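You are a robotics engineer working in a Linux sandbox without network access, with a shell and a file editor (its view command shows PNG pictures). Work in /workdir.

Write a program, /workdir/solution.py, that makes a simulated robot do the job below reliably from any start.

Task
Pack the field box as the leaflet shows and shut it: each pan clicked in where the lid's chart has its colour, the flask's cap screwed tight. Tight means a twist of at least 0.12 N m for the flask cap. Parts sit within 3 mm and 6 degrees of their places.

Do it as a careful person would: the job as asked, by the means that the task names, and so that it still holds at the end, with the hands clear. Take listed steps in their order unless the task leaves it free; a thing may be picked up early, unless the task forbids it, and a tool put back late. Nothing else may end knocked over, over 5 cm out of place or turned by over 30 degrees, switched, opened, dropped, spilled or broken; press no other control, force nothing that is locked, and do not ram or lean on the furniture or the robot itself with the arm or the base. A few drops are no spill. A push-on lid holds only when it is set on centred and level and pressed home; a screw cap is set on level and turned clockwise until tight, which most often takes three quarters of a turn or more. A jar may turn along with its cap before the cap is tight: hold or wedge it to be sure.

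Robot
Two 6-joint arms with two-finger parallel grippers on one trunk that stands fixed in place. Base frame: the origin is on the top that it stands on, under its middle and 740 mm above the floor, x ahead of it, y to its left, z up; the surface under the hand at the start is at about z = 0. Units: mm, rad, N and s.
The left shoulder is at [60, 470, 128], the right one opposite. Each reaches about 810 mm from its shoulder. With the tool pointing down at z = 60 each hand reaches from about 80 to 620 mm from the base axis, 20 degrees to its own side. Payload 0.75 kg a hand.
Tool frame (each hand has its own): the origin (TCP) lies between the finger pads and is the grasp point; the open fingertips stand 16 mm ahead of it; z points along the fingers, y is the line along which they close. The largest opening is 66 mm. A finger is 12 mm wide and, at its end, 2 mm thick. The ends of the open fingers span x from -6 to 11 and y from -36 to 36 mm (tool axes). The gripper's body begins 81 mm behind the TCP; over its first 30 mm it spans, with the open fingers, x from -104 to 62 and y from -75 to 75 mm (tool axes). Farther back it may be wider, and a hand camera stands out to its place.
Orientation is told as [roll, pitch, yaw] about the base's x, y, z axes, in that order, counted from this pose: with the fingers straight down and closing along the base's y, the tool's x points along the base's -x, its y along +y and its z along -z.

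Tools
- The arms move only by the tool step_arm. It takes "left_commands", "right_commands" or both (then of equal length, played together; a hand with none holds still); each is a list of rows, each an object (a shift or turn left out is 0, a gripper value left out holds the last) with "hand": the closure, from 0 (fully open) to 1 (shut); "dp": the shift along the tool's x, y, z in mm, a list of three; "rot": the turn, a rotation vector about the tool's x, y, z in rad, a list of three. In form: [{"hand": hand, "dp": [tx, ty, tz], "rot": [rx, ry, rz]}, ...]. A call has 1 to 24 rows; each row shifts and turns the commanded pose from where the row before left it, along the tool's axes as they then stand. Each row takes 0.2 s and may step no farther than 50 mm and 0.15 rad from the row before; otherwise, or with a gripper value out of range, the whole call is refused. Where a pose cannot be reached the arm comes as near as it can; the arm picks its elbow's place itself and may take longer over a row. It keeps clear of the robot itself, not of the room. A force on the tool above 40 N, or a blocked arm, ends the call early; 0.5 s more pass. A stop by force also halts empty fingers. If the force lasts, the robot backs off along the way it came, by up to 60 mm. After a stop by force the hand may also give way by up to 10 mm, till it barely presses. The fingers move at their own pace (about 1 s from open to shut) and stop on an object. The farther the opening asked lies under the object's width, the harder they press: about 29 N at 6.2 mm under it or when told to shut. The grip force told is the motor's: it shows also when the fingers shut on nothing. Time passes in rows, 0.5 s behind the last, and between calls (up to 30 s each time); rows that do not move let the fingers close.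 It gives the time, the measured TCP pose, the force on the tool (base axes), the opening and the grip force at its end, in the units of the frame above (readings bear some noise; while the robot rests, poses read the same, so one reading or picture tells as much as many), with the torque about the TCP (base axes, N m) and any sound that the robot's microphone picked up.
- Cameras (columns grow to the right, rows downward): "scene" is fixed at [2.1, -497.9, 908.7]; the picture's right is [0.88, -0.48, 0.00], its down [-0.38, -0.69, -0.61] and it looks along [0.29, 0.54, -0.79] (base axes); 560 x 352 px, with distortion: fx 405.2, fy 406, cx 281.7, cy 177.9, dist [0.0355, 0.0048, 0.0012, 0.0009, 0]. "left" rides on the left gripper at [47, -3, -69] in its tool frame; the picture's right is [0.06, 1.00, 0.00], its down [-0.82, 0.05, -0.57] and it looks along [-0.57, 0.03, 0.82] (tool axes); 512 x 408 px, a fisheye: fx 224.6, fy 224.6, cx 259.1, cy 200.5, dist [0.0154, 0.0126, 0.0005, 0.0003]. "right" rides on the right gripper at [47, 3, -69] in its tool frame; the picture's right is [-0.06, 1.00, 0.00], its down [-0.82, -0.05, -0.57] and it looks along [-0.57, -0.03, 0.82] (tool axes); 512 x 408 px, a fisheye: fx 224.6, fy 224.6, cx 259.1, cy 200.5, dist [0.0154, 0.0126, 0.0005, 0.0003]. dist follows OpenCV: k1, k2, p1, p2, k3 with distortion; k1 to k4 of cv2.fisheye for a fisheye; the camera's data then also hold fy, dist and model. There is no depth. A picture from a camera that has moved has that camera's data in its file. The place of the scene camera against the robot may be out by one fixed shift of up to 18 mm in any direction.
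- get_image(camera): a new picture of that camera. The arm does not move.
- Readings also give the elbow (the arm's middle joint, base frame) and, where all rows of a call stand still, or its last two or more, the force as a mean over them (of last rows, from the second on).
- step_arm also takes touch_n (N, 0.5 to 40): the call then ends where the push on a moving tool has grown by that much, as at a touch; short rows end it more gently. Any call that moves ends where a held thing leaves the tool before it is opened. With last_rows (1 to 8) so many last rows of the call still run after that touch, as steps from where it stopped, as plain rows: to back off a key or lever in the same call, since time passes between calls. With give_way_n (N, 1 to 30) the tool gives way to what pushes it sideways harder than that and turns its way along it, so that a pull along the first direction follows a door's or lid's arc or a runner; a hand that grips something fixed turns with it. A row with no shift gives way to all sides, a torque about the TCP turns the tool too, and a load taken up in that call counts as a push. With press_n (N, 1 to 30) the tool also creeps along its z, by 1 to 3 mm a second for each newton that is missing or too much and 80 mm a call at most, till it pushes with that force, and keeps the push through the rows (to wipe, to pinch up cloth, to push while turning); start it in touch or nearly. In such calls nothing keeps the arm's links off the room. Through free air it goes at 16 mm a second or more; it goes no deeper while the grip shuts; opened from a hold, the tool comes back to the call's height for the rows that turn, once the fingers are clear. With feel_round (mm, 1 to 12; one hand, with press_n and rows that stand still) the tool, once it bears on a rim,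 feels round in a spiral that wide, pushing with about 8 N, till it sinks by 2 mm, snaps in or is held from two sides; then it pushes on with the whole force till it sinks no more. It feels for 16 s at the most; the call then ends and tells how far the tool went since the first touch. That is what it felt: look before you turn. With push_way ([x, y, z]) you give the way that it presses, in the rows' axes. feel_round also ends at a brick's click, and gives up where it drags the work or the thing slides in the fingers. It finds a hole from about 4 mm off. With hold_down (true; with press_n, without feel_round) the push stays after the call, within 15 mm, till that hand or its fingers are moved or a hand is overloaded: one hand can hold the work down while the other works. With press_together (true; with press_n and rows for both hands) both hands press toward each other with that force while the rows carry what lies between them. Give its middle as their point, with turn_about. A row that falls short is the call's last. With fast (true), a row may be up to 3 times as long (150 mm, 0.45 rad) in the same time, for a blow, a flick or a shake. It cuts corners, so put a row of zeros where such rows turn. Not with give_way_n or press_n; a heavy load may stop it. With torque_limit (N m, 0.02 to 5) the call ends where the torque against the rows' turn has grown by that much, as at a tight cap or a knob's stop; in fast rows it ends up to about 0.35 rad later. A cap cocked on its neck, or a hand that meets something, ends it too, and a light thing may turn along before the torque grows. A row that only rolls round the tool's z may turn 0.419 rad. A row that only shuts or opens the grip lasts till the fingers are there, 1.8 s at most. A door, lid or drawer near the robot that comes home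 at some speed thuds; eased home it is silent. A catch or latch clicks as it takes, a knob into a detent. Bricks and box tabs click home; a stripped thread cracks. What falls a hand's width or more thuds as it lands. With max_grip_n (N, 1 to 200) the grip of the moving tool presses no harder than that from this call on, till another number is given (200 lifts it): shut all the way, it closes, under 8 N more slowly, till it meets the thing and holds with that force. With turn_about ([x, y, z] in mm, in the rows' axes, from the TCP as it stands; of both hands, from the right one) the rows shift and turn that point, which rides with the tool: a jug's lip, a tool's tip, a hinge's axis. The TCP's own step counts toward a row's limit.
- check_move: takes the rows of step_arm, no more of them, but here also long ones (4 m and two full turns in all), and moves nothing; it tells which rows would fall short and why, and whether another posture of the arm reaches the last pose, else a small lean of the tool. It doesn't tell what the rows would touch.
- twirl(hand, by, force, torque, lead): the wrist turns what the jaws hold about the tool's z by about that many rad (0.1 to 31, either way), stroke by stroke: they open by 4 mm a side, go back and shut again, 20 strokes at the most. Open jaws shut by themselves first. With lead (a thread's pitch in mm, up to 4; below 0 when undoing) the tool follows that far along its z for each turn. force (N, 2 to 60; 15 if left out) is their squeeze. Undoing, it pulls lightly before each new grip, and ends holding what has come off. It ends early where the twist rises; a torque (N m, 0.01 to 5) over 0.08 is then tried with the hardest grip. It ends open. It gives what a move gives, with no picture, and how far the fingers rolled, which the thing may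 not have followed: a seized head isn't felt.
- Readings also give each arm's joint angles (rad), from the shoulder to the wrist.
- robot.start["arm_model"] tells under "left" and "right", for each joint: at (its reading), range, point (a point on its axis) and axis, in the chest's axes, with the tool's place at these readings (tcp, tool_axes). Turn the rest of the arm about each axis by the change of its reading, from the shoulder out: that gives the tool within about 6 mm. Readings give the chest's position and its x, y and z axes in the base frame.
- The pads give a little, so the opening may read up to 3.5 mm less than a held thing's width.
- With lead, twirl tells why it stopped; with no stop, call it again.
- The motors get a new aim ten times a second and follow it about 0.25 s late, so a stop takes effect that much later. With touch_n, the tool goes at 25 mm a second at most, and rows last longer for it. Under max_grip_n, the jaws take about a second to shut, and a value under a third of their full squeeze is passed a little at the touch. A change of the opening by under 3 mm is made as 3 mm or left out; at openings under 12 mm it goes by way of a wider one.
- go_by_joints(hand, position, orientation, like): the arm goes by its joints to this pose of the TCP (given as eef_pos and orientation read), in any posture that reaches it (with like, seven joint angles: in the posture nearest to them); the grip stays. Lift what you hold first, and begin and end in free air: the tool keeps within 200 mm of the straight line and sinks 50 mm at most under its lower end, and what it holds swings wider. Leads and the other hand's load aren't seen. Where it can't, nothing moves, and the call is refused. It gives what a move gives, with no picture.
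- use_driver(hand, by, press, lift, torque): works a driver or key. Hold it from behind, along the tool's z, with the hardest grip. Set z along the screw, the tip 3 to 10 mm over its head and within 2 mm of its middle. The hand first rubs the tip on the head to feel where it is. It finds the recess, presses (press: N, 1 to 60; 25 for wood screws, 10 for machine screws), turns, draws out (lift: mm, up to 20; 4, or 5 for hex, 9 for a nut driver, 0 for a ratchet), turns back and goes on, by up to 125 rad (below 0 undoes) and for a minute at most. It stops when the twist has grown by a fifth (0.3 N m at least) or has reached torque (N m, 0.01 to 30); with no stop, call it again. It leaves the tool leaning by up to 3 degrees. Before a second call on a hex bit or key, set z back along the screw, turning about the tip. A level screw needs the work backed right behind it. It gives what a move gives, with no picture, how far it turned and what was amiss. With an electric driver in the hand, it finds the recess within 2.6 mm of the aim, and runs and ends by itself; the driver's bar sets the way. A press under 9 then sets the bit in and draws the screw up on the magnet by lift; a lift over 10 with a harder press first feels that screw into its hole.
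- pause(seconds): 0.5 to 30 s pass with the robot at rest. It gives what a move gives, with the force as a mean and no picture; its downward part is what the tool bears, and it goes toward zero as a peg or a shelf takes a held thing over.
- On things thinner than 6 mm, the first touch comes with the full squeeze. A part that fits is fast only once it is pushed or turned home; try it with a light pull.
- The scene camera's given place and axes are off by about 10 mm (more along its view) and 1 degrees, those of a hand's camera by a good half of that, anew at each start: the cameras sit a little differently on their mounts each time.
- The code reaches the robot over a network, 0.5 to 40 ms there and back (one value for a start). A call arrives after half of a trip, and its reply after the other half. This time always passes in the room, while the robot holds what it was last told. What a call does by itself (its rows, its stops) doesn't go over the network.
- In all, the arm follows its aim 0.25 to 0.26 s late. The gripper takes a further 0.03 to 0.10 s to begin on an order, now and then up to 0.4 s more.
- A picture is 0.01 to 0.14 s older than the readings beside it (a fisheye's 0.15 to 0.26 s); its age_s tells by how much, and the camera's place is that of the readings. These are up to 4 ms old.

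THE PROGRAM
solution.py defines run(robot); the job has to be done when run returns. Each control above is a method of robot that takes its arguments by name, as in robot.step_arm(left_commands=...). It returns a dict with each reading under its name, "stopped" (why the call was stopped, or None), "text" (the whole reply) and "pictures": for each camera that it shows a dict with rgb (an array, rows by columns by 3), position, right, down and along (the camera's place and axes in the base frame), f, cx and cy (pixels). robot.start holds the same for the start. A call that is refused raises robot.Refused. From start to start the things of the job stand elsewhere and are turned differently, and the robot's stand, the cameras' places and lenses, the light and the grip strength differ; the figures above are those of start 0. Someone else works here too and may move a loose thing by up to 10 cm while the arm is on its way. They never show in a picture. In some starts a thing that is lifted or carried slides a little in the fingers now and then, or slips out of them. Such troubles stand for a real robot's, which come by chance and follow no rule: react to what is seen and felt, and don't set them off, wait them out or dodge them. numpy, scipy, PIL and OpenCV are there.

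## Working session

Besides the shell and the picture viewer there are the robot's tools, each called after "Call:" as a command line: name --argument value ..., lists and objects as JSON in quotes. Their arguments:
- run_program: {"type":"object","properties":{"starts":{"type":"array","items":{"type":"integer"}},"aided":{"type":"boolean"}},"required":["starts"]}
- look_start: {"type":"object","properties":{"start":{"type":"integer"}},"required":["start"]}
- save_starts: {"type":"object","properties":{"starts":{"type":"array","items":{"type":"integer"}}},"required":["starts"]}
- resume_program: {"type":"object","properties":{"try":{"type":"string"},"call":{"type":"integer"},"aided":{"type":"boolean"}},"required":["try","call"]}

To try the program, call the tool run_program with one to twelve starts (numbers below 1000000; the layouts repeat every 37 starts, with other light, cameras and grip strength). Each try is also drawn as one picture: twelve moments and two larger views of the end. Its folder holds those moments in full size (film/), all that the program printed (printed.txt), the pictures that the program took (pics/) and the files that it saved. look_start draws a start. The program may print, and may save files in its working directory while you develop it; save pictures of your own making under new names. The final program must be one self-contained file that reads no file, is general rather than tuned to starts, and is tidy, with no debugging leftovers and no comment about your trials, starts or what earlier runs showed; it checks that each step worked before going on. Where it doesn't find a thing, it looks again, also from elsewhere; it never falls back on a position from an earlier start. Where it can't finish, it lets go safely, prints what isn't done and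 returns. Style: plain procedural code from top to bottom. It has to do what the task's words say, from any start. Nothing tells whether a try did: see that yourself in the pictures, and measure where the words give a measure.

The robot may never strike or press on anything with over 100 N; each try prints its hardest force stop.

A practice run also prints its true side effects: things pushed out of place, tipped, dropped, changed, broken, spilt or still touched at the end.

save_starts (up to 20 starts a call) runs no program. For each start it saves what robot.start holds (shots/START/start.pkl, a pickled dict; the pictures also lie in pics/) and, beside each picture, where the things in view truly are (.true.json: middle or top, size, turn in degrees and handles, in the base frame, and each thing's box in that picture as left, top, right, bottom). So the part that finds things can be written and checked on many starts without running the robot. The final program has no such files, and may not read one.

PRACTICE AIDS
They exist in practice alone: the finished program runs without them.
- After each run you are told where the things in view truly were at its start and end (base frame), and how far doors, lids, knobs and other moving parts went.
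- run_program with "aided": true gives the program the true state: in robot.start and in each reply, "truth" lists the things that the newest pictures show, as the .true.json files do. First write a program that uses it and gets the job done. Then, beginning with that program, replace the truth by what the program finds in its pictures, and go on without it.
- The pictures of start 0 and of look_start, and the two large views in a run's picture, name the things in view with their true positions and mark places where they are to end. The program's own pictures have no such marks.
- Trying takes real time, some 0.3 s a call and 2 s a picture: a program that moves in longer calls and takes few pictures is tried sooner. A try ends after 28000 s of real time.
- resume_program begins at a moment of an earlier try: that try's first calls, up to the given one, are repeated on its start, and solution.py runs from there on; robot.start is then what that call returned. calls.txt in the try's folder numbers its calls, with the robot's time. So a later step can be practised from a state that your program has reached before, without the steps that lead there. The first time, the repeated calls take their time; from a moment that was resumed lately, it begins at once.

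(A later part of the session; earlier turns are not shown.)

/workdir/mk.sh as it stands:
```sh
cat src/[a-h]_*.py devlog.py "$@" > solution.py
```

```bash
cd /workdir; cat src/c_plan.py src/d_motion.py
```

```text
# ---------------------------------------------------------------- planning

OPEN_WIDTH, PAD_MIDDLE, REACH, RELAY_COST = 66.0, 3.5, 599.0, 7.0
EXITS = np.vstack([[0, 0, 35], ring(0, 0, 30, 30, 8)[:, :3], ring(0, 0, 20, 55, 8)[:, :3]])


def shell(x0, x1, y0, y1, z0, z1, spacing=14):
    points = grid(x0, x1, y0, y1, z0, z1, spacing)
    return points[(np.isclose(points, [x0, y0, z0]) | np.isclose(points, [x1, y1, z1])).any(1)]


HAND_BODY = np.vstack([shell(-20, 20, -76, 76, -113, -88), shell(38, 62, -16, 16, -108, -80),
                       shell(-116, -58, -21, 21, -155, -108), shell(-58, 25, -30, 30, -150, -113, 20),
                       shell(-35, 35, -35, 35, -240, -150, 24)])
FINGER_SPAN = grid(-35, 35, -63, 63, -53, -53, 18)


@functools.lru_cache(maxsize=64)
def hand_points(opening):
    """Points on the fingers and the gripper's body, in the frame of the fingertips."""
    points = [HAND_BODY]
    for h in (0, 3, 7, 12, 18, 25, 33, 42, 52, 63, 75):
        k = min(h, 63)
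        rim = grid(-1 - 0.4 * k, 9.5 + 0.35 * k, opening / 2 + 0.09 * k, opening / 2 + 2 + 0.43 * k, -h, -h, 5 + h / 4)
        points += [rim, rim * [1, -1, 1]]
    return np.vstack(points)


def obstacles(skip=()):
    """All that an arm has to keep clear of, but for the things named."""
    solids, box = furniture(), box_pose()
    if W["lid"] is not None:
        solids += [(name, T, half + 3) for name, T, half in lid_solids()]
        solids += [solid("floor", box, -133, 133, -73, 73, 0, 7)]
        solids += [solid("box", box, *block) for block in (
            (-133, 133, -73, -70, 0, 13), (-133, 133, 70, 78, 0, 15), (-133, -130, -73, 73, 0, 13),
            (130, 133, -73, 73, 0, 13), (25, 31, 11.5, 17.5, 0, 31), (-123.5, -117.5, 11.5, 17.5, 0, 31),
            (25, 28, -61, -44, 0, 17), (-119, -116, -61, -44, 0, 17),
            (-20.5, -14.5, -61.5, -43.5, 0, 16), (-76.5, -70.5, -61.5, -43.5, 0, 16))]
    for name in [*W["loose"], *W["boxed"]]:
        solids += part_solids(name, place_of(name))
    return [s for s in solids if s[0] not in skip]


def distances(cloud, solids):
    """How near each point is to a solid, up to 40 mm."""
    least = np.full(len(cloud), 40.0)
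    low, high = cloud.min(0), cloud.max(0)
    for _, T, half in solids:
        extent = abs(T[:3, :3]) @ half + 40
        if (T[:3, 3] + extent > low).all() and (T[:3, 3] - extent < high).all():
            outside = abs((cloud - T[:3, 3]) @ T[:3, :3]) - half
            least = np.minimum(least, norm(np.maximum(outside, 0), axis=1) + np.minimum(outside.max(1), 0))
    return least


def room_at_base(hand, T):
    """How far the hand is outside the zone that the robot keeps clear round the arm's own base."""
    fingers, wrist = apply(T, FINGER_SPAN), apply(T, [0, 0, -150])
    out = [norm((points - shoulder_of(hand))[..., :2], axis=-1) for points in (fingers, wrist)]
    return min((out[0] - 103 + 0.3 * np.maximum(0, fingers[:, 2] - 70)).min(), out[1] - 150)


def clearances(hand, angles, points, solids):
    """For each set of joint angles, how near the points on the hand and the forearm come to a solid."""
    rooms = []
    for q in angles:
        elbow, wrist, T = arm_points(shoulder_of(hand), q)
        cloud = np.vstack([apply(T, points), np.linspace(elbow, wrist, 12) - [0, 0, 28]])
        low = cloud[:, 2] < T[2, 3] + 45
        rooms.append(min(room_at_base(hand, T),
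                         *(distances(half, solids).min() for half in (cloud[low], cloud[~low]) if len(half))))
    return np.array(rooms)


def stretch(hand, T):
    return norm(apply(T, [0, 0, -WRIST_TO_TCP - TCP_TO_TIP]) - shoulder_of(hand))


def within_reach(hand, T):
    q = joints_for(hand, T) - offsets(hand)
    return stretch(hand, T) < REACH and (q > JOINT_LOW).all() and (q < JOINT_HIGH).all()


def part_points(name):
    x, y, z = np.array(PARTS[name]["size"]) / [2, 2, 1]
    return shell(-x, x, -y, y, 0, z, 11)


def rise_of(name):
    """How far the hand goes straight up from a part's place before it may go sideways."""
    part = PARTS[name]
    return max(part["entry"] + 8, part["size"][2] - part["hold"] + 5)


def way_out(hand, start, points, solids, room=6):
    """How awkward it is to get from a tight pose to a roomy one, and that pose."""
    best = (np.inf, None)
    for shift in EXITS:
        way = [shifted(start, share * shift) for share in (0.3, 0.65, 1)]
        if within_reach(hand, way[-1]):
            rooms = clearances(hand, [joints_for(hand, P) for P in way], points, solids)
            lack = max(0, *([min(room, 6), 10, 18] - rooms))
            if rooms.min() > min(0, room):
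                best = min(best, (lack ** 2 / 30 + norm(shift[:2]) / 200, way[-1]), key=first)
            if lack == 0:
                break
    return best


def way_in(hand, name, T, G, opening, solids):
    """How awkward it is to come down to a part at T with the grip G, and the roomy pose to come from."""
    poses = [raised(T @ G, share * rise_of(name)) for share in (0.05, 0.5, 1)]
    if not all(within_reach(hand, P) for P in poses):
        return np.inf, None
    points = hand_points(opening)
    room = clearances(hand, [joints_for(hand, P) for P in poses], points, solids).min()
    if room < 0.5:
        return np.inf, None
    cost, gate = way_out(hand, poses[-1], np.vstack([points, apply(inv(G), part_points(name))]), solids, room)
    return cost + max(0, 6 - room) ** 2 / 8 + (max(0, stretch(hand, poses[0]) - 560) / 22) ** 2, gate


@functools.lru_cache(maxsize=None)
def grips_of(name):
    """The ways to hold a part, the plainest first: (cost, pose of the fingertips in the part's frame, width)."""
    part, grips = PARTS[name], []
    for (axis, place, across, cost), lean, roll, lift in itertools.product(
            part["grips"], np.radians([0, 10, -10, 20, -20, 30, -30, 37, -37]), np.radians([0, 15, -15, 30, -30]), (0, 3)):
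        height = part["hold"] + lift + 4 * abs(np.sin(lean)) + abs(np.sin(roll)) * (across / 2 - 2)
        cost += (lean / 0.25) ** 2 + (roll / 0.15) ** 2 + lift
        if (roll == 0 or across < 20 and abs(lean) < 0.4) and (name != "brush" or roll == lift == 0):
            for yaw in np.arange(0, 2 * PI, PI / 6 if name == "cap" else PI) + (1 - axis) * PI / 2:
                G = pose(rot_z(yaw) @ DOWN @ rot_x(roll) @ rot_y(lean), (place, 0, height))
                grips.append((cost, G @ pose(t=(-PAD_MIDDLE, 0, 0)), across))
    return sorted(grips, key=first)


def seats_of(name):
    """The poses in the box's frame in which a part is rightly packed."""
    turns = PARTS[name]["turns"]
    return [W["seats"][name] @ flat(0, 0, 2 * PI * k / turns) for k in range(turns)]


def round_part(name):
    """The obstacles to taking or putting a part: all but itself and what it lies on."""
    under = {"brush": ["rests"], "cap": ["flask"] if "flask" in W["boxed"] else []}
    return obstacles([name, "table", "floor"] + under.get(name, []))


def wrist_cost(hand, a, b):
    return 0.15 * abs(joints_for(hand, a)[5] - joints_for(hand, b)[5])


def best_seat(hand, name, G, across, start, solids):
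    """The cost and the seat of the best way to pack a part that is held with the grip G."""
    return min(((way_in(hand, name, box_pose() @ seat, G, across + 5, solids)[0]
                 + wrist_cost(hand, start, box_pose() @ seat @ G), seat) for seat in seats_of(name)), key=first)


def free_spots(name):
    """Poses in which a part can be laid down in the open, those between the arms first."""
    solids, points = obstacles((name, "table")), part_points(name)
    spots = sorted(grid(90, 450, -390, 390, spacing=30),
                   key=lambda p: max(norm(p[:2] - SHOULDER[hand][:2]) for hand in HANDS))
    for spot in spots:
        for yaw in np.arange(0, 2 * PI / min(2, PARTS[name]["turns"]), PI / 4):
            T = flat(*spot[:2], yaw, support(spot))
            if distances(apply(T, points), solids).min() > 14:
                yield T


def plan_move(name):
    """The hand, grip and width to take a part with, and whether it has to be laid down on the way.

    Returns them with the spot to lay it on, or with None if it can go straight to its seat.
    """
    T, solids = place_of(name), round_part(name)
    takes, puts, direct = [], [], (np.inf,)
    for hand in HANDS:
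        for index, (cost, G, across) in enumerate(grips_of(name)):
            if cost < direct[0]:
                take = cost + W["failed"].get((name, hand, index), 0) + way_in(hand, name, T, G, across + 9, solids)[0]
                put = best_seat(hand, name, G, across, T @ G, solids)[0] if cost < 7 else np.inf
                takes.append((take, hand, index, G, across))
                puts.append((cost + put, hand, index, G, across))
                direct = min(direct, (take + put, hand, index, G, across, None), key=first)
    takes, puts = (sorted((way for way in ways if way[0] < np.inf), key=first)[:6] for ways in (takes, puts))
    best = direct
    if takes and puts:
        least = takes[0][0] + puts[0][0] + RELAY_COST
        for spot in itertools.islice(free_spots(name), 160):
            if best[0] < least + 1.5:
                break
            lay, lift = (min(((way[0] + way_in(way[1], name, spot, way[3], way[4] + 9, solids)[0], *way[1:])
                              for way in ways), key=first) for ways in (takes, puts))
            best = min(best, (lay[0] + lift[0] + RELAY_COST, *lay[1:], spot), key=first)
    note("plan", name, best[0], direct[0], best[1:3], to_vector(best[3]) if best[0] < np.inf else None, best[-1] if best[-1] is None or best[0] == np.inf else best[-1][:3, 3])  #dev
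    if best[0] == np.inf:
        raise Trouble("no arm can take the %s to its place" % name)
    return best[1:]


def between(hand, a, b, stride):
    """Joint angles evenly spaced from a to b, with the hand's places about `stride` apart."""
    way = max(norm(pose_at(hand, a)[:3, 3] - pose_at(hand, b)[:3, 3]), abs(b - a)[[0, 3, 4, 5]].max() * 320,
              abs(b - a)[[1, 2]].max() * 150)
    return list(np.linspace(a, b, int(way / stride) + 2)[1:])


def at_height(hand, q, height):
    """The joint angles with the fingertips raised to a height, drawn in if that is out of reach."""
    T = pose_at(hand, q)
    T = raised(T, max(0, height - T[2, 3]))
    inward = unit((shoulder_of(hand) - T[:3, 3]) * [1, 1, 0])
    while stretch(hand, T) > REACH - 4:
        T = shifted(T, 3 * inward)
    raised_angles = joints_for(hand, T)
    raised_angles[5] = q[5] + wrap(raised_angles[5] - q[5])
    return raised_angles


def find_path(hand, start, goal, points, solids):
    """Joint angles that lead from start to goal clear of the solids, as low as they can."""
    def room_on(stops):
        path = [q for a, b in zip(stops, stops[1:]) for q in between(hand, a, b, 20)]
        places = np.array([pose_at(hand, q)[:3, 3] for q in path])
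        wanted = np.minimum(20, np.min([room + 0.08 * norm(places - pose_at(hand, q)[:3, 3], axis=1) - 1.5
                                        for q, room in zip((start, goal), ends)], 0))
        return (clearances(hand, path, points, solids) - wanted).min()

    ends = np.minimum(20, clearances(hand, [start, goal], points, solids))
    routes = [[start, goal]]
    for height in (55, 80, 120, 165, 200, 240):
        a, b = at_height(hand, start, height), at_height(hand, goal, height)
        routes += [[start, a, b, goal], [start, a, np.r_[b[:5], a[5]], b, goal], [start, a, np.r_[a[:5], b[5]], b, goal]]
    generator = np.random.default_rng(0)
    for _ in range(60):
        a, b = (at_height(hand, q, generator.uniform(100, 260)) for q in (start, goal))
        a, b = (np.clip(q + generator.normal(size=6) * [0.1, 0.1, 0.1, 0, 0.1, 0.4], JOINT_LOW, JOINT_HIGH) for q in (a, b))
        routes.append([start, a, b, goal])
    best = (-np.inf, None)
    for stops in routes:
        best = max(best, (room_on(stops), stops), key=first)
        if best[0] >= 0:
            break
    note("path", [r is best[1] for r in routes].index(True), best[0], ends)  #dev
    if best[0] < -12:
        raise Trouble("no free way for the %s arm" % hand)
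    return [q for a, b in zip(best[1], best[1][1:]) if abs(a - b).max() > 1e-3 for q in between(hand, a, b, 40) + [b]]


# ------------------------------------------------------------------ moving

# How far each soft joint trails its command, and how far it yields to a torque of 1 N m.
PLAY = np.array([3.5, 8, 6.5, 3, 3, 1.5]) * 1e-3
YIELD = 0.55 / np.array([43, 265, 227, 10, 37, 10])
MOST_SAG = 0.05


def opening_of(hand):
    return W["reply"][hand + "_width"]


def force_on(hand):
    return np.array(W["reply"].get(hand + "_mean force") or W["reply"][hand + "_wrist_force"])


def step(hand, rows, **options):
    """Plays rows on one hand, notes the sounds, and returns why the call stopped early, if it did."""
    try:
        W["reply"] = W["robot"].step_arm(**{hand + "_commands": rows}, **options)
    except W["robot"].Refused as refusal:
        raise Trouble("a move of the %s arm was refused: %s" % (hand, refusal))
    lines = W["reply"]["text"].splitlines()
    heard = [line for line in lines if line.startswith("heard")]
    W["sounds"] += heard
    stopped = W["reply"]["stopped"] or next((line for line in lines if "short by" in line), None)
    if heard or stopped: note("step", heard, stopped)  #dev
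    if stopped:
        W[hand]["aim"] = forward(SHOULDER[hand], read_joints(hand, W["reply"]) + W[hand]["sag"])
    return stopped


def check_hold(hand):
    held = W[hand]["held"]
    if held and ("left the tool" in (W["reply"]["stopped"] or "") or opening_of(hand) < W[hand]["across"] / 2):
        W[hand]["held"] = None
        W["fallen"].add(held[0])
        mark_missing(held[0], tips(hand)[:3, 3])
        raise Trouble("the %s slipped out of the fingers" % held[0])


def aimed_joints(hand):
    return backward(SHOULDER[hand], W[hand]["aim"]) + offsets(hand)


def command(hand, angles, stride=45, rest=1, **options):
    """Aims the joints at a list of angles in turn. Returns why the arm stopped early, if it did."""
    moves, aim = [], W[hand]["aim"]
    for q in angles:
        here, aim = aim, forward(SHOULDER[hand], q - offsets(hand))
        move = to_vector(TIP @ inv(here) @ aim @ inv(TIP))
        count = int(max(norm(move[:3]) / stride, norm(move[3:]) / 0.145)) + 1
        moves += [np.r_[turned(move[3:] * i / count).T @ move[:3], move[3:]] / count for i in range(count)]
    moves += [np.zeros(6)] * rest
    for batch in (moves[k:k + 24] for k in range(0, len(moves), 24)):
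        stopped = step(hand, [{"dp": move[:3].tolist(), "rot": move[3:].tolist()} for move in batch], **options)
        if not stopped:
            W[hand]["aim"] = functools.reduce(np.matmul, map(from_vector, batch), W[hand]["aim"] @ inv(TIP)) @ TIP
        check_hold(hand)
        if stopped:
            return stopped
    return None


def move_through(hand, angles, learn=0.5, **options):
    """Takes the joints through a list of angles, with the lead that their sag and friction need.

    In free air the sag is learnt anew from where the joints come to rest.
    """
    sag, start = W[hand]["sag"], joints(hand)
    ways = np.clip(wrap(np.diff([start, *angles], axis=0)) / 0.001, -1, 1)
    for k in range(1, len(ways)):
        ways[k] = np.where(ways[k] == 0, ways[k - 1], ways[k])
    stopped = command(hand, np.array(angles) + sag + ways * PLAY, **options)
    if learn and not stopped:
        lag = wrap(aimed_joints(hand) - joints(hand))
        went = wrap(joints(hand) - start)
        way = ways[-1] if len(angles) > 1 else np.sign(went)
        sag = np.where(abs(went) > 0.002, sag + learn * (lag - way * PLAY - sag),
                       np.clip(sag, lag - PLAY - 0.002, lag + PLAY + 0.002))
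        W[hand]["sag"] = np.clip(sag, -MOST_SAG, MOST_SAG)
    return stopped


def move_to(hand, goal, **options):
    """Takes the fingertips straight to a pose nearby."""
    here = tips(hand)
    shift, turn = goal[:3, 3] - here[:3, 3], turn_of(goal[:3, :3] @ here[:3, :3].T)
    shares = np.linspace(0, 1, int(max(norm(shift) / 25, norm(turn) / 0.14)) + 2)[1:]
    return move_through(hand, [joints_for(hand, pose(turned(s * turn) @ here[:3, :3], here[:3, 3] + s * shift))
                               for s in shares], **options)


def miss_of(T, goal, point):
    return np.r_[apply(T, point) - apply(goal, point), turn_of(T[:3, :3] @ goal[:3, :3].T)]


def slopes_at(hand, point):
    """How a point of the hand shifts, and the hand turns, with each joint."""
    q = joints(hand)
    return np.stack([miss_of(pose_at(hand, q + d), tips(hand), point) / 1e-5 for d in np.eye(6) * 1e-5], 1)


def nudge(hand, goal, point=(0, 0, 0), **options):
    """A small step that brings a point of the hand to its place at the goal pose.

    It is made with the joints that have least play, as long as the hand hardly tilts by that.
    """
    scales = np.array([0.2, 0.2, 0.8, 0.015, 0.015, 0.008])
    miss, slopes = miss_of(tips(hand), goal, point) / scales, slopes_at(hand, point) / scales[:, None]
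    for used in ([3, 4, 5], [0, 3, 4, 5], [1, 3, 4, 5], [0, 1, 3, 4, 5]):
        change = np.zeros(6)
        change[used] = np.linalg.lstsq(slopes[:, used], -miss, rcond=None)[0]
        if abs(miss + slopes @ change).max() < 0.8 and abs(change).max() < 0.03:
            return move_through(hand, [joints(hand) + change], **options)
    return move_to(hand, goal, **options)


def settle(hand, goal, tolerance, point=(0, 0, 0), tries=6):
    """Nudges the hand until the point is within a sideways tolerance of its goal."""
    for attempt in range(tries + 1):
        miss = miss_of(tips(hand), goal, point)
        note("  settle", miss * [1, 1, 1, 57.3, 57.3, 57.3], W[hand]["sag"] * 1e3)  #dev
        if norm(miss[:2]) < tolerance and abs(miss[2]) < max(1, tolerance) and norm(miss[3:]) < 0.012 + 0.01 * tolerance:
            return True
        if attempt == tries or nudge(hand, goal, point):
            return False


def bear(hand, force, point=(0, 0, 0), torque=(0, 0, 0), **options):
    """Moves the aim so that a point of the hand, which rests on something, pushes on it that much more."""
    torques = slopes_at(hand, point).T @ np.r_[np.array(force) / 1000, torque]
    return command(hand, [aimed_joints(hand) + YIELD * torques], **{"stride": 4, "rest": 2, **options})


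def lower(hand, goal, point=(0, 0, 0), limit=5.0):
    """Goes down to a pose until the hand is there or rests on something. Returns how far above it ends."""
    sag, idle = W[hand]["sag"], force_on(hand)[2]
    for _ in range(12):
        height = miss_of(tips(hand), goal, point)[2]
        if height < 0.3 or force_on(hand)[2] - idle > limit:
            break
        stopped = nudge(hand, raised(goal, max(-0.7, height - 5)), point, rest=2)
        note("  lower", miss_of(tips(hand), goal, point) * DEG, force_on(hand))  #dev
        if stopped:
            break
    W[hand]["sag"] = sag
    return miss_of(tips(hand), goal, point)[2]


def relax(hand):
    """Takes the push off the hand where it stands."""
    command(hand, [joints(hand) + W[hand]["sag"]])


def carried_points(hand):
    points, held = hand_points(opening_of(hand)), W[hand]["held"]
    if held:
        points = np.vstack([points, apply(held[1], part_points(held[0]))])
    return points


def back_off(hand, rise, solids):
    """Goes straight up, and then to where there is room."""
    above, points = raised(tips(hand), rise), carried_points(hand)
    gate = way_out(hand, above, points, solids, clearances(hand, [joints(hand)], points, solids)[0] - 1)[1]
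    move_to(hand, above, rest=int(gate is None), learn=0)
    if gate is not None:
        move_to(hand, gate)


def travel(hand, goal, short=0):
    """Takes the fingertips to a pose through free air, or stops so far short of it."""
    path = find_path(hand, joints(hand), joints_for(hand, goal), carried_points(hand), obstacles())
    while path and norm((pose_at(hand, path[-1]) - goal)[:3, 3]) < short:
        path.pop()
    if path:
        stopped = move_through(hand, path, learn=0.9)
        if stopped or norm((tips(hand) - pose_at(hand, path[-1]))[:3, 3]) > 25:
            W[hand]["sag"] = np.zeros(6)
            W[hand]["aim"] = read_pose(hand, W["reply"])
            raise Trouble("the %s arm did not get where it should: %s" % (hand, stopped))


def set_fingers(hand, opening, **options):
    step(hand, [{"hand": float(np.clip(1 - opening / OPEN_WIDTH, 0, 1))}], **options)
```

```bash
cd /workdir; cat src/e_survey.py src/f_handle.py
```

```text
# ------------------------------------------------------------ looking round

SIDE = {"left": 1, "right": -1}
HIGH = 210.0


def down_at(x, y, z, yaw=0.0):
    return pose(rot_z(yaw) @ DOWN, (x, y, z))


def park(hand):
    """Takes a hand out of the other's way."""
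    if SIDE[hand] * tips(hand)[1, 3] < 350 or tips(hand)[2, 3] < 150:
        travel(hand, down_at(260, SIDE[hand] * 420, HIGH))


def call_on(hand):
    park(HANDS[1 - HANDS.index(hand)])


def look_from(hand, x, y, z=HIGH, turn=0.0):
    """A picture from above a point, or from as near to there as the arm reaches, with the wrist turned."""
    call_on(hand)
    toward = np.array([x, y]) - SHOULDER[hand][:2]
    x, y = SHOULDER[hand][:2] + unit(toward) * np.clip(norm(toward), 230, np.sqrt(585 ** 2 - (z + 88) ** 2))
    travel(hand, down_at(x, y, z, np.arctan2(toward[1], toward[0]) + turn))
    return look(hand)


def spot_parts(view, names, seen):
    """Adds the parts that a picture shows better than those before it to `seen`."""
    plan = map_of(view, camera_in(view)[:3, 3], 220, 16)
    for name in names:
        if seen.get(name, (0,))[0] < 0.9:
            seen[name] = max(seen.get(name, (0.6, None)), find_part(view, plan, name), key=first)


def search_for(name):
    """Looks for a part from above: first where it was last known to be, then all over the table."""
    hint, seen = W["hints"].get(name), {}
    places = [np.array([x, y]) for y in (330, -330, 150, -130, 20, 480, -480) for x in (190, 370)]
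    if hint is not None:
        places = [hint] + sorted(places, key=lambda place: norm(place - hint))
    for place, turn in itertools.product(places, (0.9, -0.9)):
        hand = min(HANDS, key=lambda hand: norm(place - SHOULDER[hand][:2]))
        spot_parts(look_from(hand, *place, HIGH, turn), [name], seen)
        if seen[name][0] > 0.75:
            break
    note("search", name, seen[name][0], None if seen[name][1] is None else to_vector(seen[name][1]) * DEG, truth(name))  #dev
    if seen[name][1] is None:
        W["wrong"].pop(name, None)
        raise Trouble("the %s was not found" % name)
    W["loose"][name] = seen[name][1]


def read_chart(views):
    """The pan for each socket as the lid's chart has it, or None while a patch has not been seen.

    Each picture comes with the lid's pose in its camera's frame.
    """
    scores = np.zeros((len(CHART), len(PANS)))
    for view, lid in views:
        for k, middle in enumerate(CHART):
            patch = grid(-9, 9, -12, 12, spacing=3) + middle
            paper = grid(21, 23, -12, 12, spacing=3) * [np.copysign(1, -middle[0]), 1, 1] + middle
            colours = [sample(balanced(view), project(view["lens"], apply(lid, points)))
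                       [in_sight(view, np.eye(4), apply(lid, points))] for points in (patch, paper)]
            if len(colours[0]) > 30 and len(colours[1]) > 8:
                rgb = np.median(colours[0], 0) / np.median(colours[1], 0)
                scores[k] = np.maximum(scores[k], [likeness(rgb, 1, PARTS[name]["colour"]) for name in PANS])
    sockets, pans = linear_sum_assignment(-scores)
    note("chart", scores[sockets, pans], pans)  #dev
    return [PANS[k] for k in pans] if scores[sockets, pans].min() > 0.3 else None


def locate_box(hand):
    """Searches for the box from above, all round the table's middle. Returns the picture and its pose."""
    places = [(250, 30), (180, 90), (320, 100), (200, -40)]
    for x, y in [W["state"][18:20]] * (W["lid"] is not None) + places:
        view = look_from(hand, x, y)
        lid, W["lid"] = W["lid"], LID_OPEN
        box = find_box(view, (x, y), np.radians(np.arange(0, 360, 2.5)))
        if box is not None:
            return view, box
        W["lid"] = lid
    raise Trouble("the box was not found")


def view_box(hand, u, v, turn=0.0):
    """Looks at the box from above a point of it. Returns the picture and the box's pose in it."""
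    view = look_from(hand, *apply(box_pose(), [u, v, 0])[:2], 185, turn)
    box = find_box(view)
    return locate_box(hand) if box is None else (view, box)


def survey():
    """Finds the box, the trays and the parts. Returns the pans in the order of the lid's chart."""
    robot, views = W["robot"], {}
    for hand in HANDS:
        views[hand] = [look_from(hand, x, SIDE[hand] * 310, turn=SIDE[hand] * turn) for x, turn in ((200, 0.85), (360, 0.5))]
        find_mount(hand, [view_of(hand, robot.start["pictures"][hand], robot.start)] + views[hand])
    locate_box("left")
    pictures = []
    for u, v, turn in ((-70, -40, 0.9), (70, -40, -0.9), (0, -70, 0), (-50, -70, -1.4), (50, -70, 1.4),
                       (0, -20, 1.4), (0, -20, -1.4), (0, -40, 2.5), (0, -40, -2.5)):
        view, box = view_box("left", u, v, turn)
        pictures.append((view, inv(camera_in(view)) @ box @ inv(box_pose()) @ lid_pose(W["lid"])))
        order = read_chart(pictures)
        if order and len(pictures) > 1:
            break
    else:
        raise Trouble("the lid's chart could not be read")
    W["seats"].update(zip(order, PAN_SOCKETS))
    for u in (70, -70):
        view_box("right", u, -30)
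    W["trays"] = [T for score, T in (max(map(search_tray, views[hand]), key=first) for hand in HANDS) if score > 0.1]
    seen = {}
    for view in views["left"] + views["right"]:
        spot_parts(view, PARTS, seen)
    W["loose"] = {name: T for name, (_, T) in seen.items() if T is not None}
    note("survey", W["state"], {k: (round(float(q), 2), None if T is None else T[:3, 3]) for k, (q, T) in seen.items()})  #dev
    for name in PARTS:
        if name not in W["loose"]:
            with contextlib.suppress(Trouble):
                search_for(name)
    W["rests"] = W["loose"].get("brush")
    return order


# ------------------------------------------------------- taking and putting

def look_for(hand, name):
    """Looks for a part from close above where it should be, and notes its pose. Returns whether it is in sight."""
    T, part, view = place_of(name), PARTS[name], look(hand)
    for reach, least in ((35, 0.6), (130, 0.75)):
        plan = map_of(view, T[:3, 3], reach + part["size"][0] / 2, T[2, 3] + part["level"])
        quality, found = find_part(view, plan, name)
        note("seen", name, quality, None if found is None else (found[:3, 3] - T[:3, 3], tilt_of(found) * 57.3), truth(name))  #dev
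        if quality > least:
            W["loose"][name] = same_way_round(name, found, T)
            return True
    W["wrong"].setdefault(name, []).append(T[:2, 3])
    mark_missing(name, T[:3, 3])
    return False


def grasp(hand, name, G, across):
    """Takes a part and lifts it clear. Returns False if it has to be planned for anew."""
    call_on(hand)
    set_fingers(hand, across + 12, max_grip_n=PARTS[name]["squeeze"])
    travel(hand, way_in(hand, name, place_of(name), G, across + 9, round_part(name))[1])
    if not look_for(hand, name):
        return False
    T = place_of(name)
    gate = way_in(hand, name, T, G, across + 9, round_part(name))[1]
    if gate is None or norm((gate - tips(hand))[:3, 3]) > 45:
        return False
    settle(hand, raised(T @ G, rise_of(name)), 1.5)
    settle(hand, T @ G, 1.5, tries=2)
    if norm((tips(hand) - T @ G)[:3, 3]) > 4.5:
        raise Trouble("the fingers did not get round the %s" % name)
    set_fingers(hand, 0)
    note("closed", opening_of(hand), W["reply"][hand + "_gripper_force"])  #dev
    if not across - (12 if name == "sponge" else 5) < opening_of(hand) < across + 3:
        set_fingers(hand, across + 12)
        mark_missing(name, T[:3, 3])
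        raise Trouble("the fingers did not close on the %s as they should" % name)
    H = inv(G)
    H[2, 3] = (inv(tips(hand)) @ T)[2, 3]
    W[hand].update(held=(name, H), across=across)
    del W["loose"][name]
    back_off(hand, rise_of(name), round_part(name))
    return True


def see_held(hand, view):
    """Measures how the held part sits in the fingers, where it may have slid."""
    name, H = W[hand]["held"]
    T, share = fit_part(view, name, tips_in(view) @ H, [3, 0.8, 1.5, 0.02, 0.03, 0.03], (4, 2, 1), True)
    if share < 0.6:
        for shift in ((0, 0, 0), (-7, 0, 0), (7, 0, 0), (0, 0, 6)):
            other = fit_part(view, name, tips_in(view) @ shifted(H, shift), [6, 0.8, 5, 0.02, 0.25, 0.04], (6, 3, 1.5), True)
            T, share = other if other[1] > share + 0.1 else (T, share)
    note("held", share, to_vector(inv(H) @ inv(tips_in(view)) @ T) * DEG)  #dev
    if share < 0.35:
        raise Trouble("the %s cannot be made out in the fingers" % name)
    W[hand]["held"] = (name, inv(tips_in(view)) @ T)


def let_go(hand):
    """Opens the fingers a little. Returns the pose of the part that they held."""
    H = W[hand]["held"][1]
    W[hand]["held"] = None
    set_fingers(hand, W[hand]["across"] + 5)
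    return tips(hand) @ H


def lay_down(hand, spots):
    """Lays the held part down on the first of the spots that the hand gets to with ease."""
    name, H = W[hand]["held"]
    best = (np.inf,)
    for spot in spots:
        best = min(best, (*way_in(hand, name, spot, inv(H), W[hand]["across"] + 9, round_part(name)), spot), key=first)
        if best[0] < 1:
            break
    if best[0] == np.inf:
        raise Trouble("there is no room to lay the %s down" % name)
    travel(hand, best[1])
    with contextlib.suppress(Trouble):
        see_held(hand, look(hand))
    H = W[hand]["held"][1]
    settle(hand, raised(best[2] @ inv(H), 7), 3, H[:3, 3], 1)
    lower(hand, raised(best[2] @ inv(H), -2), H[:3, 3])
    relax(hand)
    T = let_go(hand)
    W["loose"][name] = flat(*T[:2, 3], yaw_of(T), best[2][2, 3])
    W["wrong"].pop(name, None)
    back_off(hand, rise_of(name), round_part(name))


def box_shift(before):
    """How far any corner of the box has moved since it had this x, y and yaw."""
    change = W["state"][18:] - before
    return norm(change[:2]) + 150 * abs(wrap(change[2]))


def box_stayed(hand):
    """Looks whether the box is still where it was, if it is in sight, and finds it again if it is not."""
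    view, before = look(hand), W["state"][18:]
    if sum(len(g[0]) for g in box_features(view)) >= 45 and find_box(view) is None:
        locate_box(hand)
    return box_shift(before) < 10


def sight(hand):
    """Looks at the held part and the box. Returns the box's pose as this arm sees it, or None."""
    view = look(hand)
    see_held(hand, view)
    return find_box(view)


def seat_for(hand):
    """The seat for the held part, and the pose to come down to it from."""
    (name, H), across = W[hand]["held"], W[hand]["across"]
    cost, seat = best_seat(hand, name, inv(H), across, tips(hand), round_part(name))
    if cost == np.inf:
        raise Trouble("the %s cannot be put in as it is held" % name)
    return seat, way_in(hand, name, box_pose() @ seat, inv(H), across + 5, round_part(name))[1]


def bring(hand):
    """Carries the held part to just over its seat, with an eye on the box. Returns the seat."""
    for _ in range(4):
        travel(hand, seat_for(hand)[1], 125)
        if not box_stayed(hand):
            continue
        seat, gate = seat_for(hand)
        travel(hand, gate)
        before = W["state"][18:]
        box = sight(hand)
        if box is None:
            locate_box(hand)
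        elif box_shift(before) < 10:
            name, H = W[hand]["held"]
            move_to(hand, raised(box @ seat @ inv(H), rise_of(name)))
            settle(hand, raised(box @ seat @ inv(H), PARTS[name]["entry"] + 4), 1.2, H[:3, 3], 3)
            return seat
    raise Trouble("the box was not where it was expected")


def aim_at(hand, seat):
    """From a new picture, the pose that puts the held part on a seat, and the part's foot in the hand."""
    before = W["state"][18:]
    box = sight(hand)
    if box is None or box_shift(before) > 15:
        raise Trouble("the box was lost from sight")
    name, H = W[hand]["held"]
    note("hover", to_vector(inv(box @ seat) @ tips(hand) @ H) * DEG, (inv(H))[:3, 3], truth(name))  #dev
    return box @ seat @ inv(H), H[:3, 3]


def snapped(since):
    return any("snap" in sound or "click" in sound for sound in W["sounds"][since:])


def press_home(hand, point, most):
    """Pushes down harder and harder, until something snaps in or gives way. Returns whether it snapped."""
    since, start = len(W["sounds"]), tips(hand)
    for _ in range(10):
        lack = most - force_on(hand)[2]
        if lack < 1 or miss_of(tips(hand), start, point)[2] < -3.5:
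            break
        stopped = bear(hand, [0, 0, -np.clip(lack, 4, 10)], point)
        note("  press", miss_of(tips(hand), start, point)[:3], force_on(hand))  #dev
        if stopped or snapped(since):
            break
    relax(hand)
    return snapped(since)


def set_down(hand, seat):
    """Lowers the held part into its seat; a pan is pressed as hard as the grip holds it."""
    name, since = W[hand]["held"][0], len(W["sounds"])
    entry = PARTS[name]["entry"]
    for _ in range(6):
        goal, point = aim_at(hand, seat)
        settle(hand, raised(goal, entry + 2), 0.7, point)
        lower(hand, raised(goal, 1.0 if name in PANS else 0), point)
        if name not in PANS:
            relax(hand)
        elif snapped(since) or press_home(hand, point, 27):
            return
        goal, point = aim_at(hand, seat)
        miss = miss_of(tips(hand), goal, point)
        if norm(miss[:2]) < (1.6 if name in PANS else 2.2) and miss[2] < max(2.5, entry / 2) and abs(miss[5]) < 0.07:
            return
        move_to(hand, raised(tips(hand), entry + 4 - miss[2]), learn=0)
    raise Trouble("the %s does not go into its place" % name)


def push_pan(hand, name, T):
    """Presses a pan that stands in its socket at T home with the shut fingertips."""
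    top = pose(tips(hand)[:3, :3], apply(T, [0, 0, PARTS[name]["size"][2]])) @ pose(t=(-PAD_MIDDLE, 0, 0))
    move_to(hand, raised(top, 6), learn=0)
    set_fingers(hand, 0)
    settle(hand, raised(top, 4), 1.5, tries=2)
    lower(hand, raised(top, -4))
    press_home(hand, (PAD_MIDDLE, 0, 0), 38)


def sits(name, view, box):
    """Whether a picture shows a packed part in its place. If it does not, the part counts as loose again."""
    seat = same_way_round(name, W["seats"][name], W["boxed"][name])
    T, share = fit_part(view, name, box @ seat, [2, 2, 1, 0.02, 0.02, 0.1], (4, 2, 1))
    miss = to_vector(inv(box @ seat) @ T)
    note("after", name, share, miss * DEG, truth(name))  #dev
    if share > 0.4 and norm(miss[:2]) < 2.7 and abs(miss[5]) < np.radians(5):
        W["boxed"][name] = seat if name in PANS else seat @ flat(*miss[:2], miss[5])
        return True
    del W["boxed"][name]
    W["loose"][name] = T
    W["fallen"].add(name)
    return False


def put_in(hand):
    """Sets the held part into its seat, lets go and backs off. Returns whether it sits there."""
    name, since = W[hand]["held"][0], len(W["sounds"])
    seat = bring(hand)
    set_down(hand, seat)
    T = let_go(hand)
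    W["loose"][name] = box_pose() @ seat
    W["wrong"].pop(name, None)
    if name in PANS and not snapped(since):
        push_pan(hand, name, T)
    back_off(hand, max(6, T[2, 3] + PARTS[name]["hold"] + rise_of(name) - tips(hand)[2, 3]), round_part(name))
    set_fingers(hand, W[hand]["across"] + 12)
    if name in PANS and not snapped(since):
        raise Trouble("the %s did not click in" % name)
    del W["loose"][name]
    W["boxed"][name] = seat
    view = look(hand)
    box = find_box(view)
    if box is None:
        view, box = view_box(hand, seat[0, 3], min(seat[1, 3], -20))
    if name in PANS: T, share = fit_part(view, name, box @ seat, [2, 2, 1, 0.02, 0.02, 0.1], (4, 2, 1)); note("after", name, share, to_vector(inv(box @ seat) @ T) * DEG, truth(name))  #dev
    return name in PANS or sits(name, view, box)
```

```bash
cd /workdir; cat src/g_close.py src/h_job.py; cat dev.py ed.py res.py; sh mk.sh; python -c "import solution"
```

```text
# ---------------------------------------------------- the cap and the lid

TWIST = 0.18
TURN_STEP = np.radians(10)


def cap_grip(yaw, lean):
    """The pose of the fingertips in the cap's frame."""
    height = PARTS["cap"]["hold"] + 4 * abs(np.sin(lean))
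    return pose(rot_z(yaw) @ DOWN @ rot_y(lean), (0, 0, height)) @ pose(t=(-PAD_MIDDLE, 0, 0))


def plan_strokes():
    """The hand, its lean and its yaws for the longest clockwise stroke on the cap that is clear of the lid."""
    cap, solids, best = place_of("cap"), round_part("cap"), (np.inf,)
    for lean, hand in itertools.product(np.radians([0, 10, -10, 20, -20, 30, -30]), HANDS):
        def free(yaw):
            P = cap @ cap_grip(yaw, lean)
            return within_reach(hand, raised(P, 15)) and clearances(hand, [joints_for(hand, P)], hand_points(45), solids)[0] > 2

        for is_free, yaws in itertools.groupby(np.arange(3 * PI, 0, -TURN_STEP), free):
            yaws = list(yaws)
            for yaws in ([yaws[k:k + 16] for k in (max(0, len(yaws) - 16) // 2,)] if is_free and len(yaws) > 3 else []):
                cost = 60 / len(yaws) + (lean / 0.25) ** 2
                if cost < best[0]:
                    ways = [way_in(hand, "cap", cap, cap_grip(yaw, lean), 45, solids)[0] for yaw in (yaws[0], yaws[len(yaws) // 2])]
                    best = min(best, (cost + np.mean(ways), hand, lean, yaws), key=first)
    note("strokes", best[:3], np.degrees(best[3]) if best[0] < np.inf else None)  #dev
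    if best[0] == np.inf:
        raise Trouble("no arm can turn the cap")
    return best[1:]


def see_cap(hand):
    """The cap's pose on the flask as this arm sees it, turned as it is noted."""
    view, before = look(hand), W["state"][18:]
    box = find_box(view)
    if box is None or box_shift(before) > 15:
        raise Trouble("the box was lost from sight")
    cap = box @ W["boxed"]["cap"]
    T, share = fit_part(view, "cap", cap, [1.5, 1.5, 0.7, 0.01, 0.01, 0.001], (3, 2, 1))
    note("cap", share, to_vector(inv(cap) @ T) * DEG, W["state"][18:], truth("flask"))  #dev
    if share < 0.4:
        raise Trouble("the cap cannot be made out on the flask")
    W["boxed"]["cap"] = shifted(W["boxed"]["cap"], (inv(box) @ T - W["boxed"]["cap"])[:3, 3] * [1, 1, 0])
    return box @ W["boxed"]["cap"]


def turn_cap(hand, lean, yaws, twists):
    """One clockwise stroke with a light push. Notes the twists felt, and returns whether the cap is tight."""
    grip = cap_grip(yaws[0], lean)
    cap, yaw = tips(hand) @ inv(grip), yaws[0]
    cap = flat(*cap[:2, 3], yaw_of(cap), cap[2, 3])
    while yaw > yaws[-1] + 0.01:
        idle = np.clip(np.median(twists[:12]), 0, 0.15) if len(twists) > 5 else 0.05
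        turn = TURN_STEP if not twists or twists[-1] < idle + 0.07 else TURN_STEP / 2
        yaw -= turn
        sunk = PITCH * (yaws[0] - yaw) / (2 * PI)
        if move_to(hand, raised(cap, -0.6 - sunk) @ cap_grip(yaw, lean), learn=0, rest=2):
            raise Trouble("the hand was stopped while it turned the cap")
        twists.append(W["reply"][hand + "_torque"][2])
        W["boxed"]["cap"][2, 3] = max(FLOOR + CAP_DOWN, W["boxed"]["cap"][2, 3] - PITCH * turn / (2 * PI))
        note("  turn", len(twists), np.degrees(yaw), twists[-1], force_on(hand), miss_of(tips(hand), cap @ cap_grip(yaw, lean), (4, 0, 0)) * DEG)  #dev
        if len(twists) > 1 and twists[-1] > idle + TWIST and twists[-2] > idle + TWIST / 3:
            return True
    return False


def screw_cap():
    """Screws the cap down, stroke by stroke, until the twist shows that it is tight."""
    hand, lean, yaws = plan_strokes()
    grip, twists = cap_grip(yaws[0], lean), []
    call_on(hand)
    set_fingers(hand, 45, max_grip_n=200)
    gate = way_in(hand, "cap", place_of("cap"), grip, 45, round_part("cap"))[1]
    travel(hand, gate)
    settle(hand, raised(see_cap(hand) @ grip, rise_of("cap")), 1.5)
    while len(twists) < 130:
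        cap = see_cap(hand)
        settle(hand, cap @ grip, 0.8, inv(grip)[:3, 3], 3)
        set_fingers(hand, 0)
        note("closed", opening_of(hand))  #dev
        if abs(opening_of(hand) - 35) > 3:
            raise Trouble("the fingers did not close on the cap as they should")
        tight = turn_cap(hand, lean, yaws, twists)
        relax(hand)
        set_fingers(hand, 45)
        if tight:
            W["boxed"]["cap"][2, 3] = FLOOR + CAP_DOWN
            back_off(hand, rise_of("cap"), round_part("cap"))
            see_cap(hand)  #dev
            return True
        move_through(hand, [joints_for(hand, cap @ cap_grip(yaw, lean)) for yaw in yaws[-2::-1]])
    raise Trouble("the cap does not get tight")


def on_lid(angle, u, yaw, lean, gap=2.0):
    """The pose of the shut fingertips on the outside of the lid, near its front edge."""
    point = apply(lid_pose(angle), [u, -130, LID_DEPTH + gap])
    return pose(rot_z(W["state"][20] + yaw) @ DOWN @ rot_y(lean), point) @ pose(t=(-4, 0, 0))


def plan_push():
    """The hand and its place and turn on the lid with which it can follow the lid all the way round."""
    solids, best = obstacles(["lid", "table"]), (np.inf,)
    angles = np.radians([128, 108, 85, 60, 30, 0])
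    for lean, u, hand, yaw in itertools.product(np.radians([0, 15, -15, 30, -30]), (0, 35, -35, 70, -70, 105, -105),
                                                HANDS, np.arange(8) * PI / 4):
        cost = (u / 50) ** 2 + (lean / 0.3) ** 2 + abs(np.sin(yaw))
        if cost < best[0]:
            poses = [on_lid(angle, u, yaw, lean) for angle in angles]
            if all(within_reach(hand, P) for P in poses + [raised(poses[0], 50)]):
                path = [joints_for(hand, P) for P in poses]
                room = min(*clearances(hand, path, hand_points(0), solids),
                           *clearances(hand, path[:1], hand_points(0), lid_solids()) + 8)
                cost += max(0, 25 - room) ** 2 / 60 + (max(0, stretch(hand, poses[0]) - 560) / 22) ** 2
                if room > 5 and abs(np.diff(path, axis=0)).max() < 1:
                    best = min(best, (cost, hand, (u, yaw, lean)), key=first)
    note("push", best)  #dev
    if best[0] == np.inf:
        raise Trouble("no arm can get behind the lid")
    return best[1:]


def shut_lid():
    """Pushes the lid over from behind, follows it down and presses it home."""
    hand = plan_push()[0]
    view_box(hand, 0, -20)
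    hand, touch = plan_push()
    call_on(hand)
    set_fingers(hand, 0, max_grip_n=200)
    since = len(W["sounds"])
    travel(hand, raised(on_lid(np.radians(128), *touch), 50))
    move_to(hand, on_lid(np.radians(128), *touch))
    if move_through(hand, [joints_for(hand, on_lid(angle, *touch)) for angle in np.radians(np.arange(124, 3, -4))]):
        raise Trouble("the hand was stopped while it pushed the lid")
    W["lid"] = 0.0
    top = on_lid(0, *touch, gap=0)
    lower(hand, raised(top, -5), (4, 0, 0))
    press_home(hand, (4, 0, 0), 12 if snapped(since) else 38)
    height = miss_of(tips(hand), top, (4, 0, 0))[2]
    note("lid", height, W["sounds"][since:])  #dev
    move_to(hand, raised(top, 50), learn=0)
    if abs(height) > 4 or not snapped(since):
        if height < -4:
            W["lid"] = LID_OPEN
        raise Trouble("the lid did not click shut")
    return True


# ----------------------------------------------------------------- the job

def regroup():
    """After a trouble: takes the hands out of tight places, and lays down what they hold."""
    for hand in HANDS:
        held = W[hand]["held"]
        if not held and opening_of(hand) > 5:
            set_fingers(hand, opening_of(hand) + 8 * (W["reply"][hand + "_gripper_force"] > 3))
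        if tips(hand)[2, 3] < 40:
            back_off(hand, 15, obstacles(["table", "floor"]))
        if held:
            lay_down(hand, itertools.islice(free_spots(held[0]), 400))


def attempt(what, action, tries):
    """Repeats an action until it has worked, and sorts things out after each trouble."""
    troubled = False
    for _ in range(tries):
        try:
            if troubled:
                regroup()
                troubled = False
            if action():
                return True
        except Trouble as trouble:
            print("%s: %s" % (what, trouble))
            note("TROUBLE", what, trouble)  #dev
            troubled = True
    with contextlib.suppress(Trouble):
        regroup()
    return False


def move_part(name):
    """Takes a part one step nearer to its seat. Returns whether it sits there."""
    if place_of(name) is None:
        search_for(name)
    hand, index, G, across, spot = plan_move(name)
    try:
        if not grasp(hand, name, G, across):
            return False
        if spot is not None:
            lay_down(hand, itertools.chain([spot], itertools.islice(free_spots(name), 160)))
            return False
        return put_in(hand)
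    except Trouble:
        W["failed"][name, hand, index] = W["failed"].get((name, hand, index), 0) + 1.5
        raise


def begin(robot):
    W.clear()
    W.update(robot=robot, reply=robot.start, state=np.zeros(21),
             spread=np.diag(np.r_[ARM_SPREAD, ARM_SPREAD, 1, 1, 1] ** 2), lid=None, trays=[], rests=None,
             seats={name: part["seat"] for name, part in PARTS.items()},
             boxed={}, loose={}, hints={}, wrong={}, fallen=set(), failed={}, sounds=[])
    for hand in HANDS:
        W[hand] = {"aim": read_pose(hand, robot.start), "sag": np.zeros(6), "held": None, "across": 0}


def pack_box(order):
    """The leaflet's steps. Returns those that are not done."""
    undone = []
    for name in order + ["flask", "cap", "sponge", "tube", "brush", "eraser", "insert"]:
        note("=====", name)  #dev
        if name == "cap" and "flask" in W["boxed"]:
            W["seats"]["cap"] = raised(W["boxed"]["flask"], CAP_ON)
        if name in W["boxed"] and name != "cap": continue  #dev
        if W["seats"][name] is None or name not in W["boxed"] and not attempt(name, lambda: move_part(name), 10):
            undone.append("packing the " + name)
        elif name == "cap" and W["boxed"]["cap"][2, 3] > FLOOR + CAP_DOWN and not attempt(name, screw_cap, 3):
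            undone.append("screwing the cap tight")
    note("=====", "lid")  #dev
    if not attempt("lid", shut_lid, 3):
        undone.append("shutting the lid")
    return undone


def run(robot):
    begin(robot)
    undone = pack_box(survey())
    for hand in HANDS:
        with contextlib.suppress(Trouble):
            park(hand)
    print("Not done: " + ", ".join(undone) if undone else "The box is packed and shut.")
import sys,pickle,glob,time,types
for f in sorted(glob.glob('src/[a-h]_*.py')): exec(compile(open(f).read(),f,'exec'))
from sheet import sheet,plot
np.set_printoptions(precision=2,suppress=True,linewidth=200)
ld=lambda f:pickle.load(open(f,'rb'))
def lv(f):
    d=ld(f); v=view_of(d['hand'],d['pic'],d['r']); v['truth']=d.get('truth'); v['r']=d['r']; return v
def fresh(n):
    st=ld(f'shots/{n%37}/start.pkl'); W.clear()
    W.update(robot=types.SimpleNamespace(start=st),reply=st,state=np.zeros(21),spread=np.diag(np.r_[ARM_SPREAD,ARM_SPREAD,1,1,1]**2),left={"held":None},right={"held":None},lid=None,boxed={},loose={},trays=[],rests=None,hints={},wrong={},fallen=set(),failed={},sounds=[],seats={n:p["seat"] for n,p in PARTS.items()})
    return st
def draw(v,sets,k=2,gam=0.7):
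    im=(255*(cv2.resize(v['rgb'],None,fx=k,fy=k,interpolation=cv2.INTER_CUBIC).clip(0,255)/255)**gam).astype(np.uint8)
    for i,P in enumerate(sets):
        for q in P: cv2.circle(im,tuple(int(a) for a in (q+.5)*k),globals().get("R",1),[(255,0,0),(0,255,0),(0,90,255),(255,255,0)][i%4],-1)
    return im
def note(*a): print(*a)
def lw(run,n):
    import glob as g
    dr=g.glob('runs/%03d_*'%run)[0]; d=ld(f'{dr}/V_{n}.pkl'); W.clear(); W.update(rests=None,hints={},wrong={},fallen=set()); W.update(d["W"]); W['reply']=d['r']
    v=view_of(d['hand'],d['pic'],d['r']); v['truth']=d.get('truth'); return v
def px(v,T,marks): return project(v['lens'],apply(inv(camera_in(v))@T,marks[:,:3]))
def save(ims,out='tmp/o.png'):
    from PIL import Image
    Image.fromarray(np.hstack(ims) if isinstance(ims,list) else ims).save(out)
DEG=[1,1,1,57.3,57.3,57.3]
def sub(f,a,b):
    f='src/'+f; s=open(f).read(); assert s.count(a)==1,(f,a,s.count(a)); open(f,'w').write(s.replace(a,b))
def cut(f,a,b,new):
    f='src/'+f; s=open(f).read(); i=s.index(a); j=s.index(b,i) if b else len(s); open(f,'w').write(s[:i]+new+s[j:])
# usage: python3 res.py RUN VIEW  -> writes state.py (W as saved with that view) and prints the call number
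import sys,glob,pickle,base64,zlib
run,n=int(sys.argv[1]),int(sys.argv[2])
dr=glob.glob('runs/%03d_*'%run)[0]; d=pickle.load(open(f'{dr}/V_{n}.pkl','rb'))
w={k:v for k,v in d['W'].items() if k!='truth'}
open('state.py','w').write("\nimport base64, zlib\ndef restore(robot):\n    W.update(pickle.loads(zlib.decompress(base64.b64decode(%r))))\n    W.update(robot=robot, reply=robot.start)\n"%base64.b64encode(zlib.compress(pickle.dumps(w))))
calls=[l.split() for l in open(dr+'/calls.txt')]
t=d['r']['time']
c=[l for l in calls if l[-1]=='step_arm' or l[-1] in('go_by_joints','pause','twirl')]
c=[l for l in c if abs(float(l[1])-t)<0.051]
print(dr, 'call', c[-1][0] if c else None, 'time', t)
```

Call:
run_program --starts '[0]' --aided true

```text
start 0: the program ran to its end; ended at 1513 s after 1166 calls; force stops 1, the hardest at 41 N; side effects: none; picture: runs/032_start0/film.png
truly, at the start (base frame, mm): field box middle [323.0, 67.0, 16.0], turned -96.0 degrees; white gouache tube middle [434.0, 277.0, 12.0], turned -87.0 degrees; water flask middle [409.0, -144.0, 18.0], turned -88.0 degrees; pocket sponge middle [413.0, -294.0, 15.0], turned -83.0 degrees; pink eraser middle [434.0, 332.0, 12.0], turned 0.0 degrees; pocket brush middle [241.0, -224.0, 18.0], turned -88.0 degrees; mixing insert middle [316.0, -222.0, 10.0], turned -88.0 degrees; lemon pan middle [173.0, 386.0, 7.0], turned 26.0 degrees; tangerine pan middle [350.0, 332.0, 11.0], turned -86.0 degrees; vermilion pan middle [284.0, 310.0, 11.0], turned -10.0 degrees; opera pan middle [434.0, 388.0, 11.0], turned -96.0 degrees; mauve pan middle [350.0, 444.0, 11.0], turned -84.0 degrees; azure pan middle [350.0, 276.0, 11.0], turned -89.0 degrees; lagoon pan middle [266.0, 444.0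, 11.0], turned -94.0 degrees; leaf green pan middle [350.0, 388.0, 11.0], turned -82.0 degrees; earth brown pan middle [434.0, 444.0, 11.0], turned -87.0 degrees
truly, at the end (base frame, mm): field box middle [309.0, 48.0, 16.0], turned -86.0 degrees; pocket sponge middle [303.0, -57.0, 16.0], turned -86.0 degrees; paint pan tray middle [350.0, 360.0, 7.0], turned -90.0 degrees; sketching part tray middle [336.0, -222.0, 9.0], turned -88.0 degrees; field box lid middle [310.0, 48.0, 41.0], turned to 3.7 degrees (shut 0.0, open 108.0)
truly, parts that move: field box lid turns from 0 (shut) to 108 (open) degrees: 3.7 at the start, 3.7 to 3.7 on the way, 3.7 at the end
cap: the cap cannot be made out on the flask
cap: the cap cannot be made out on the flask
cap: the cap cannot be made out on the flask
tube: the tube does not go into its place
tube: the tube does not go into its place
tube: the tube does not go into its place
brush: the box was lost from sight
lid: the lid did not click shut
lid: the box was not found
lid: the box was not found
Not done: screwing the cap tight, shutting the lid
```

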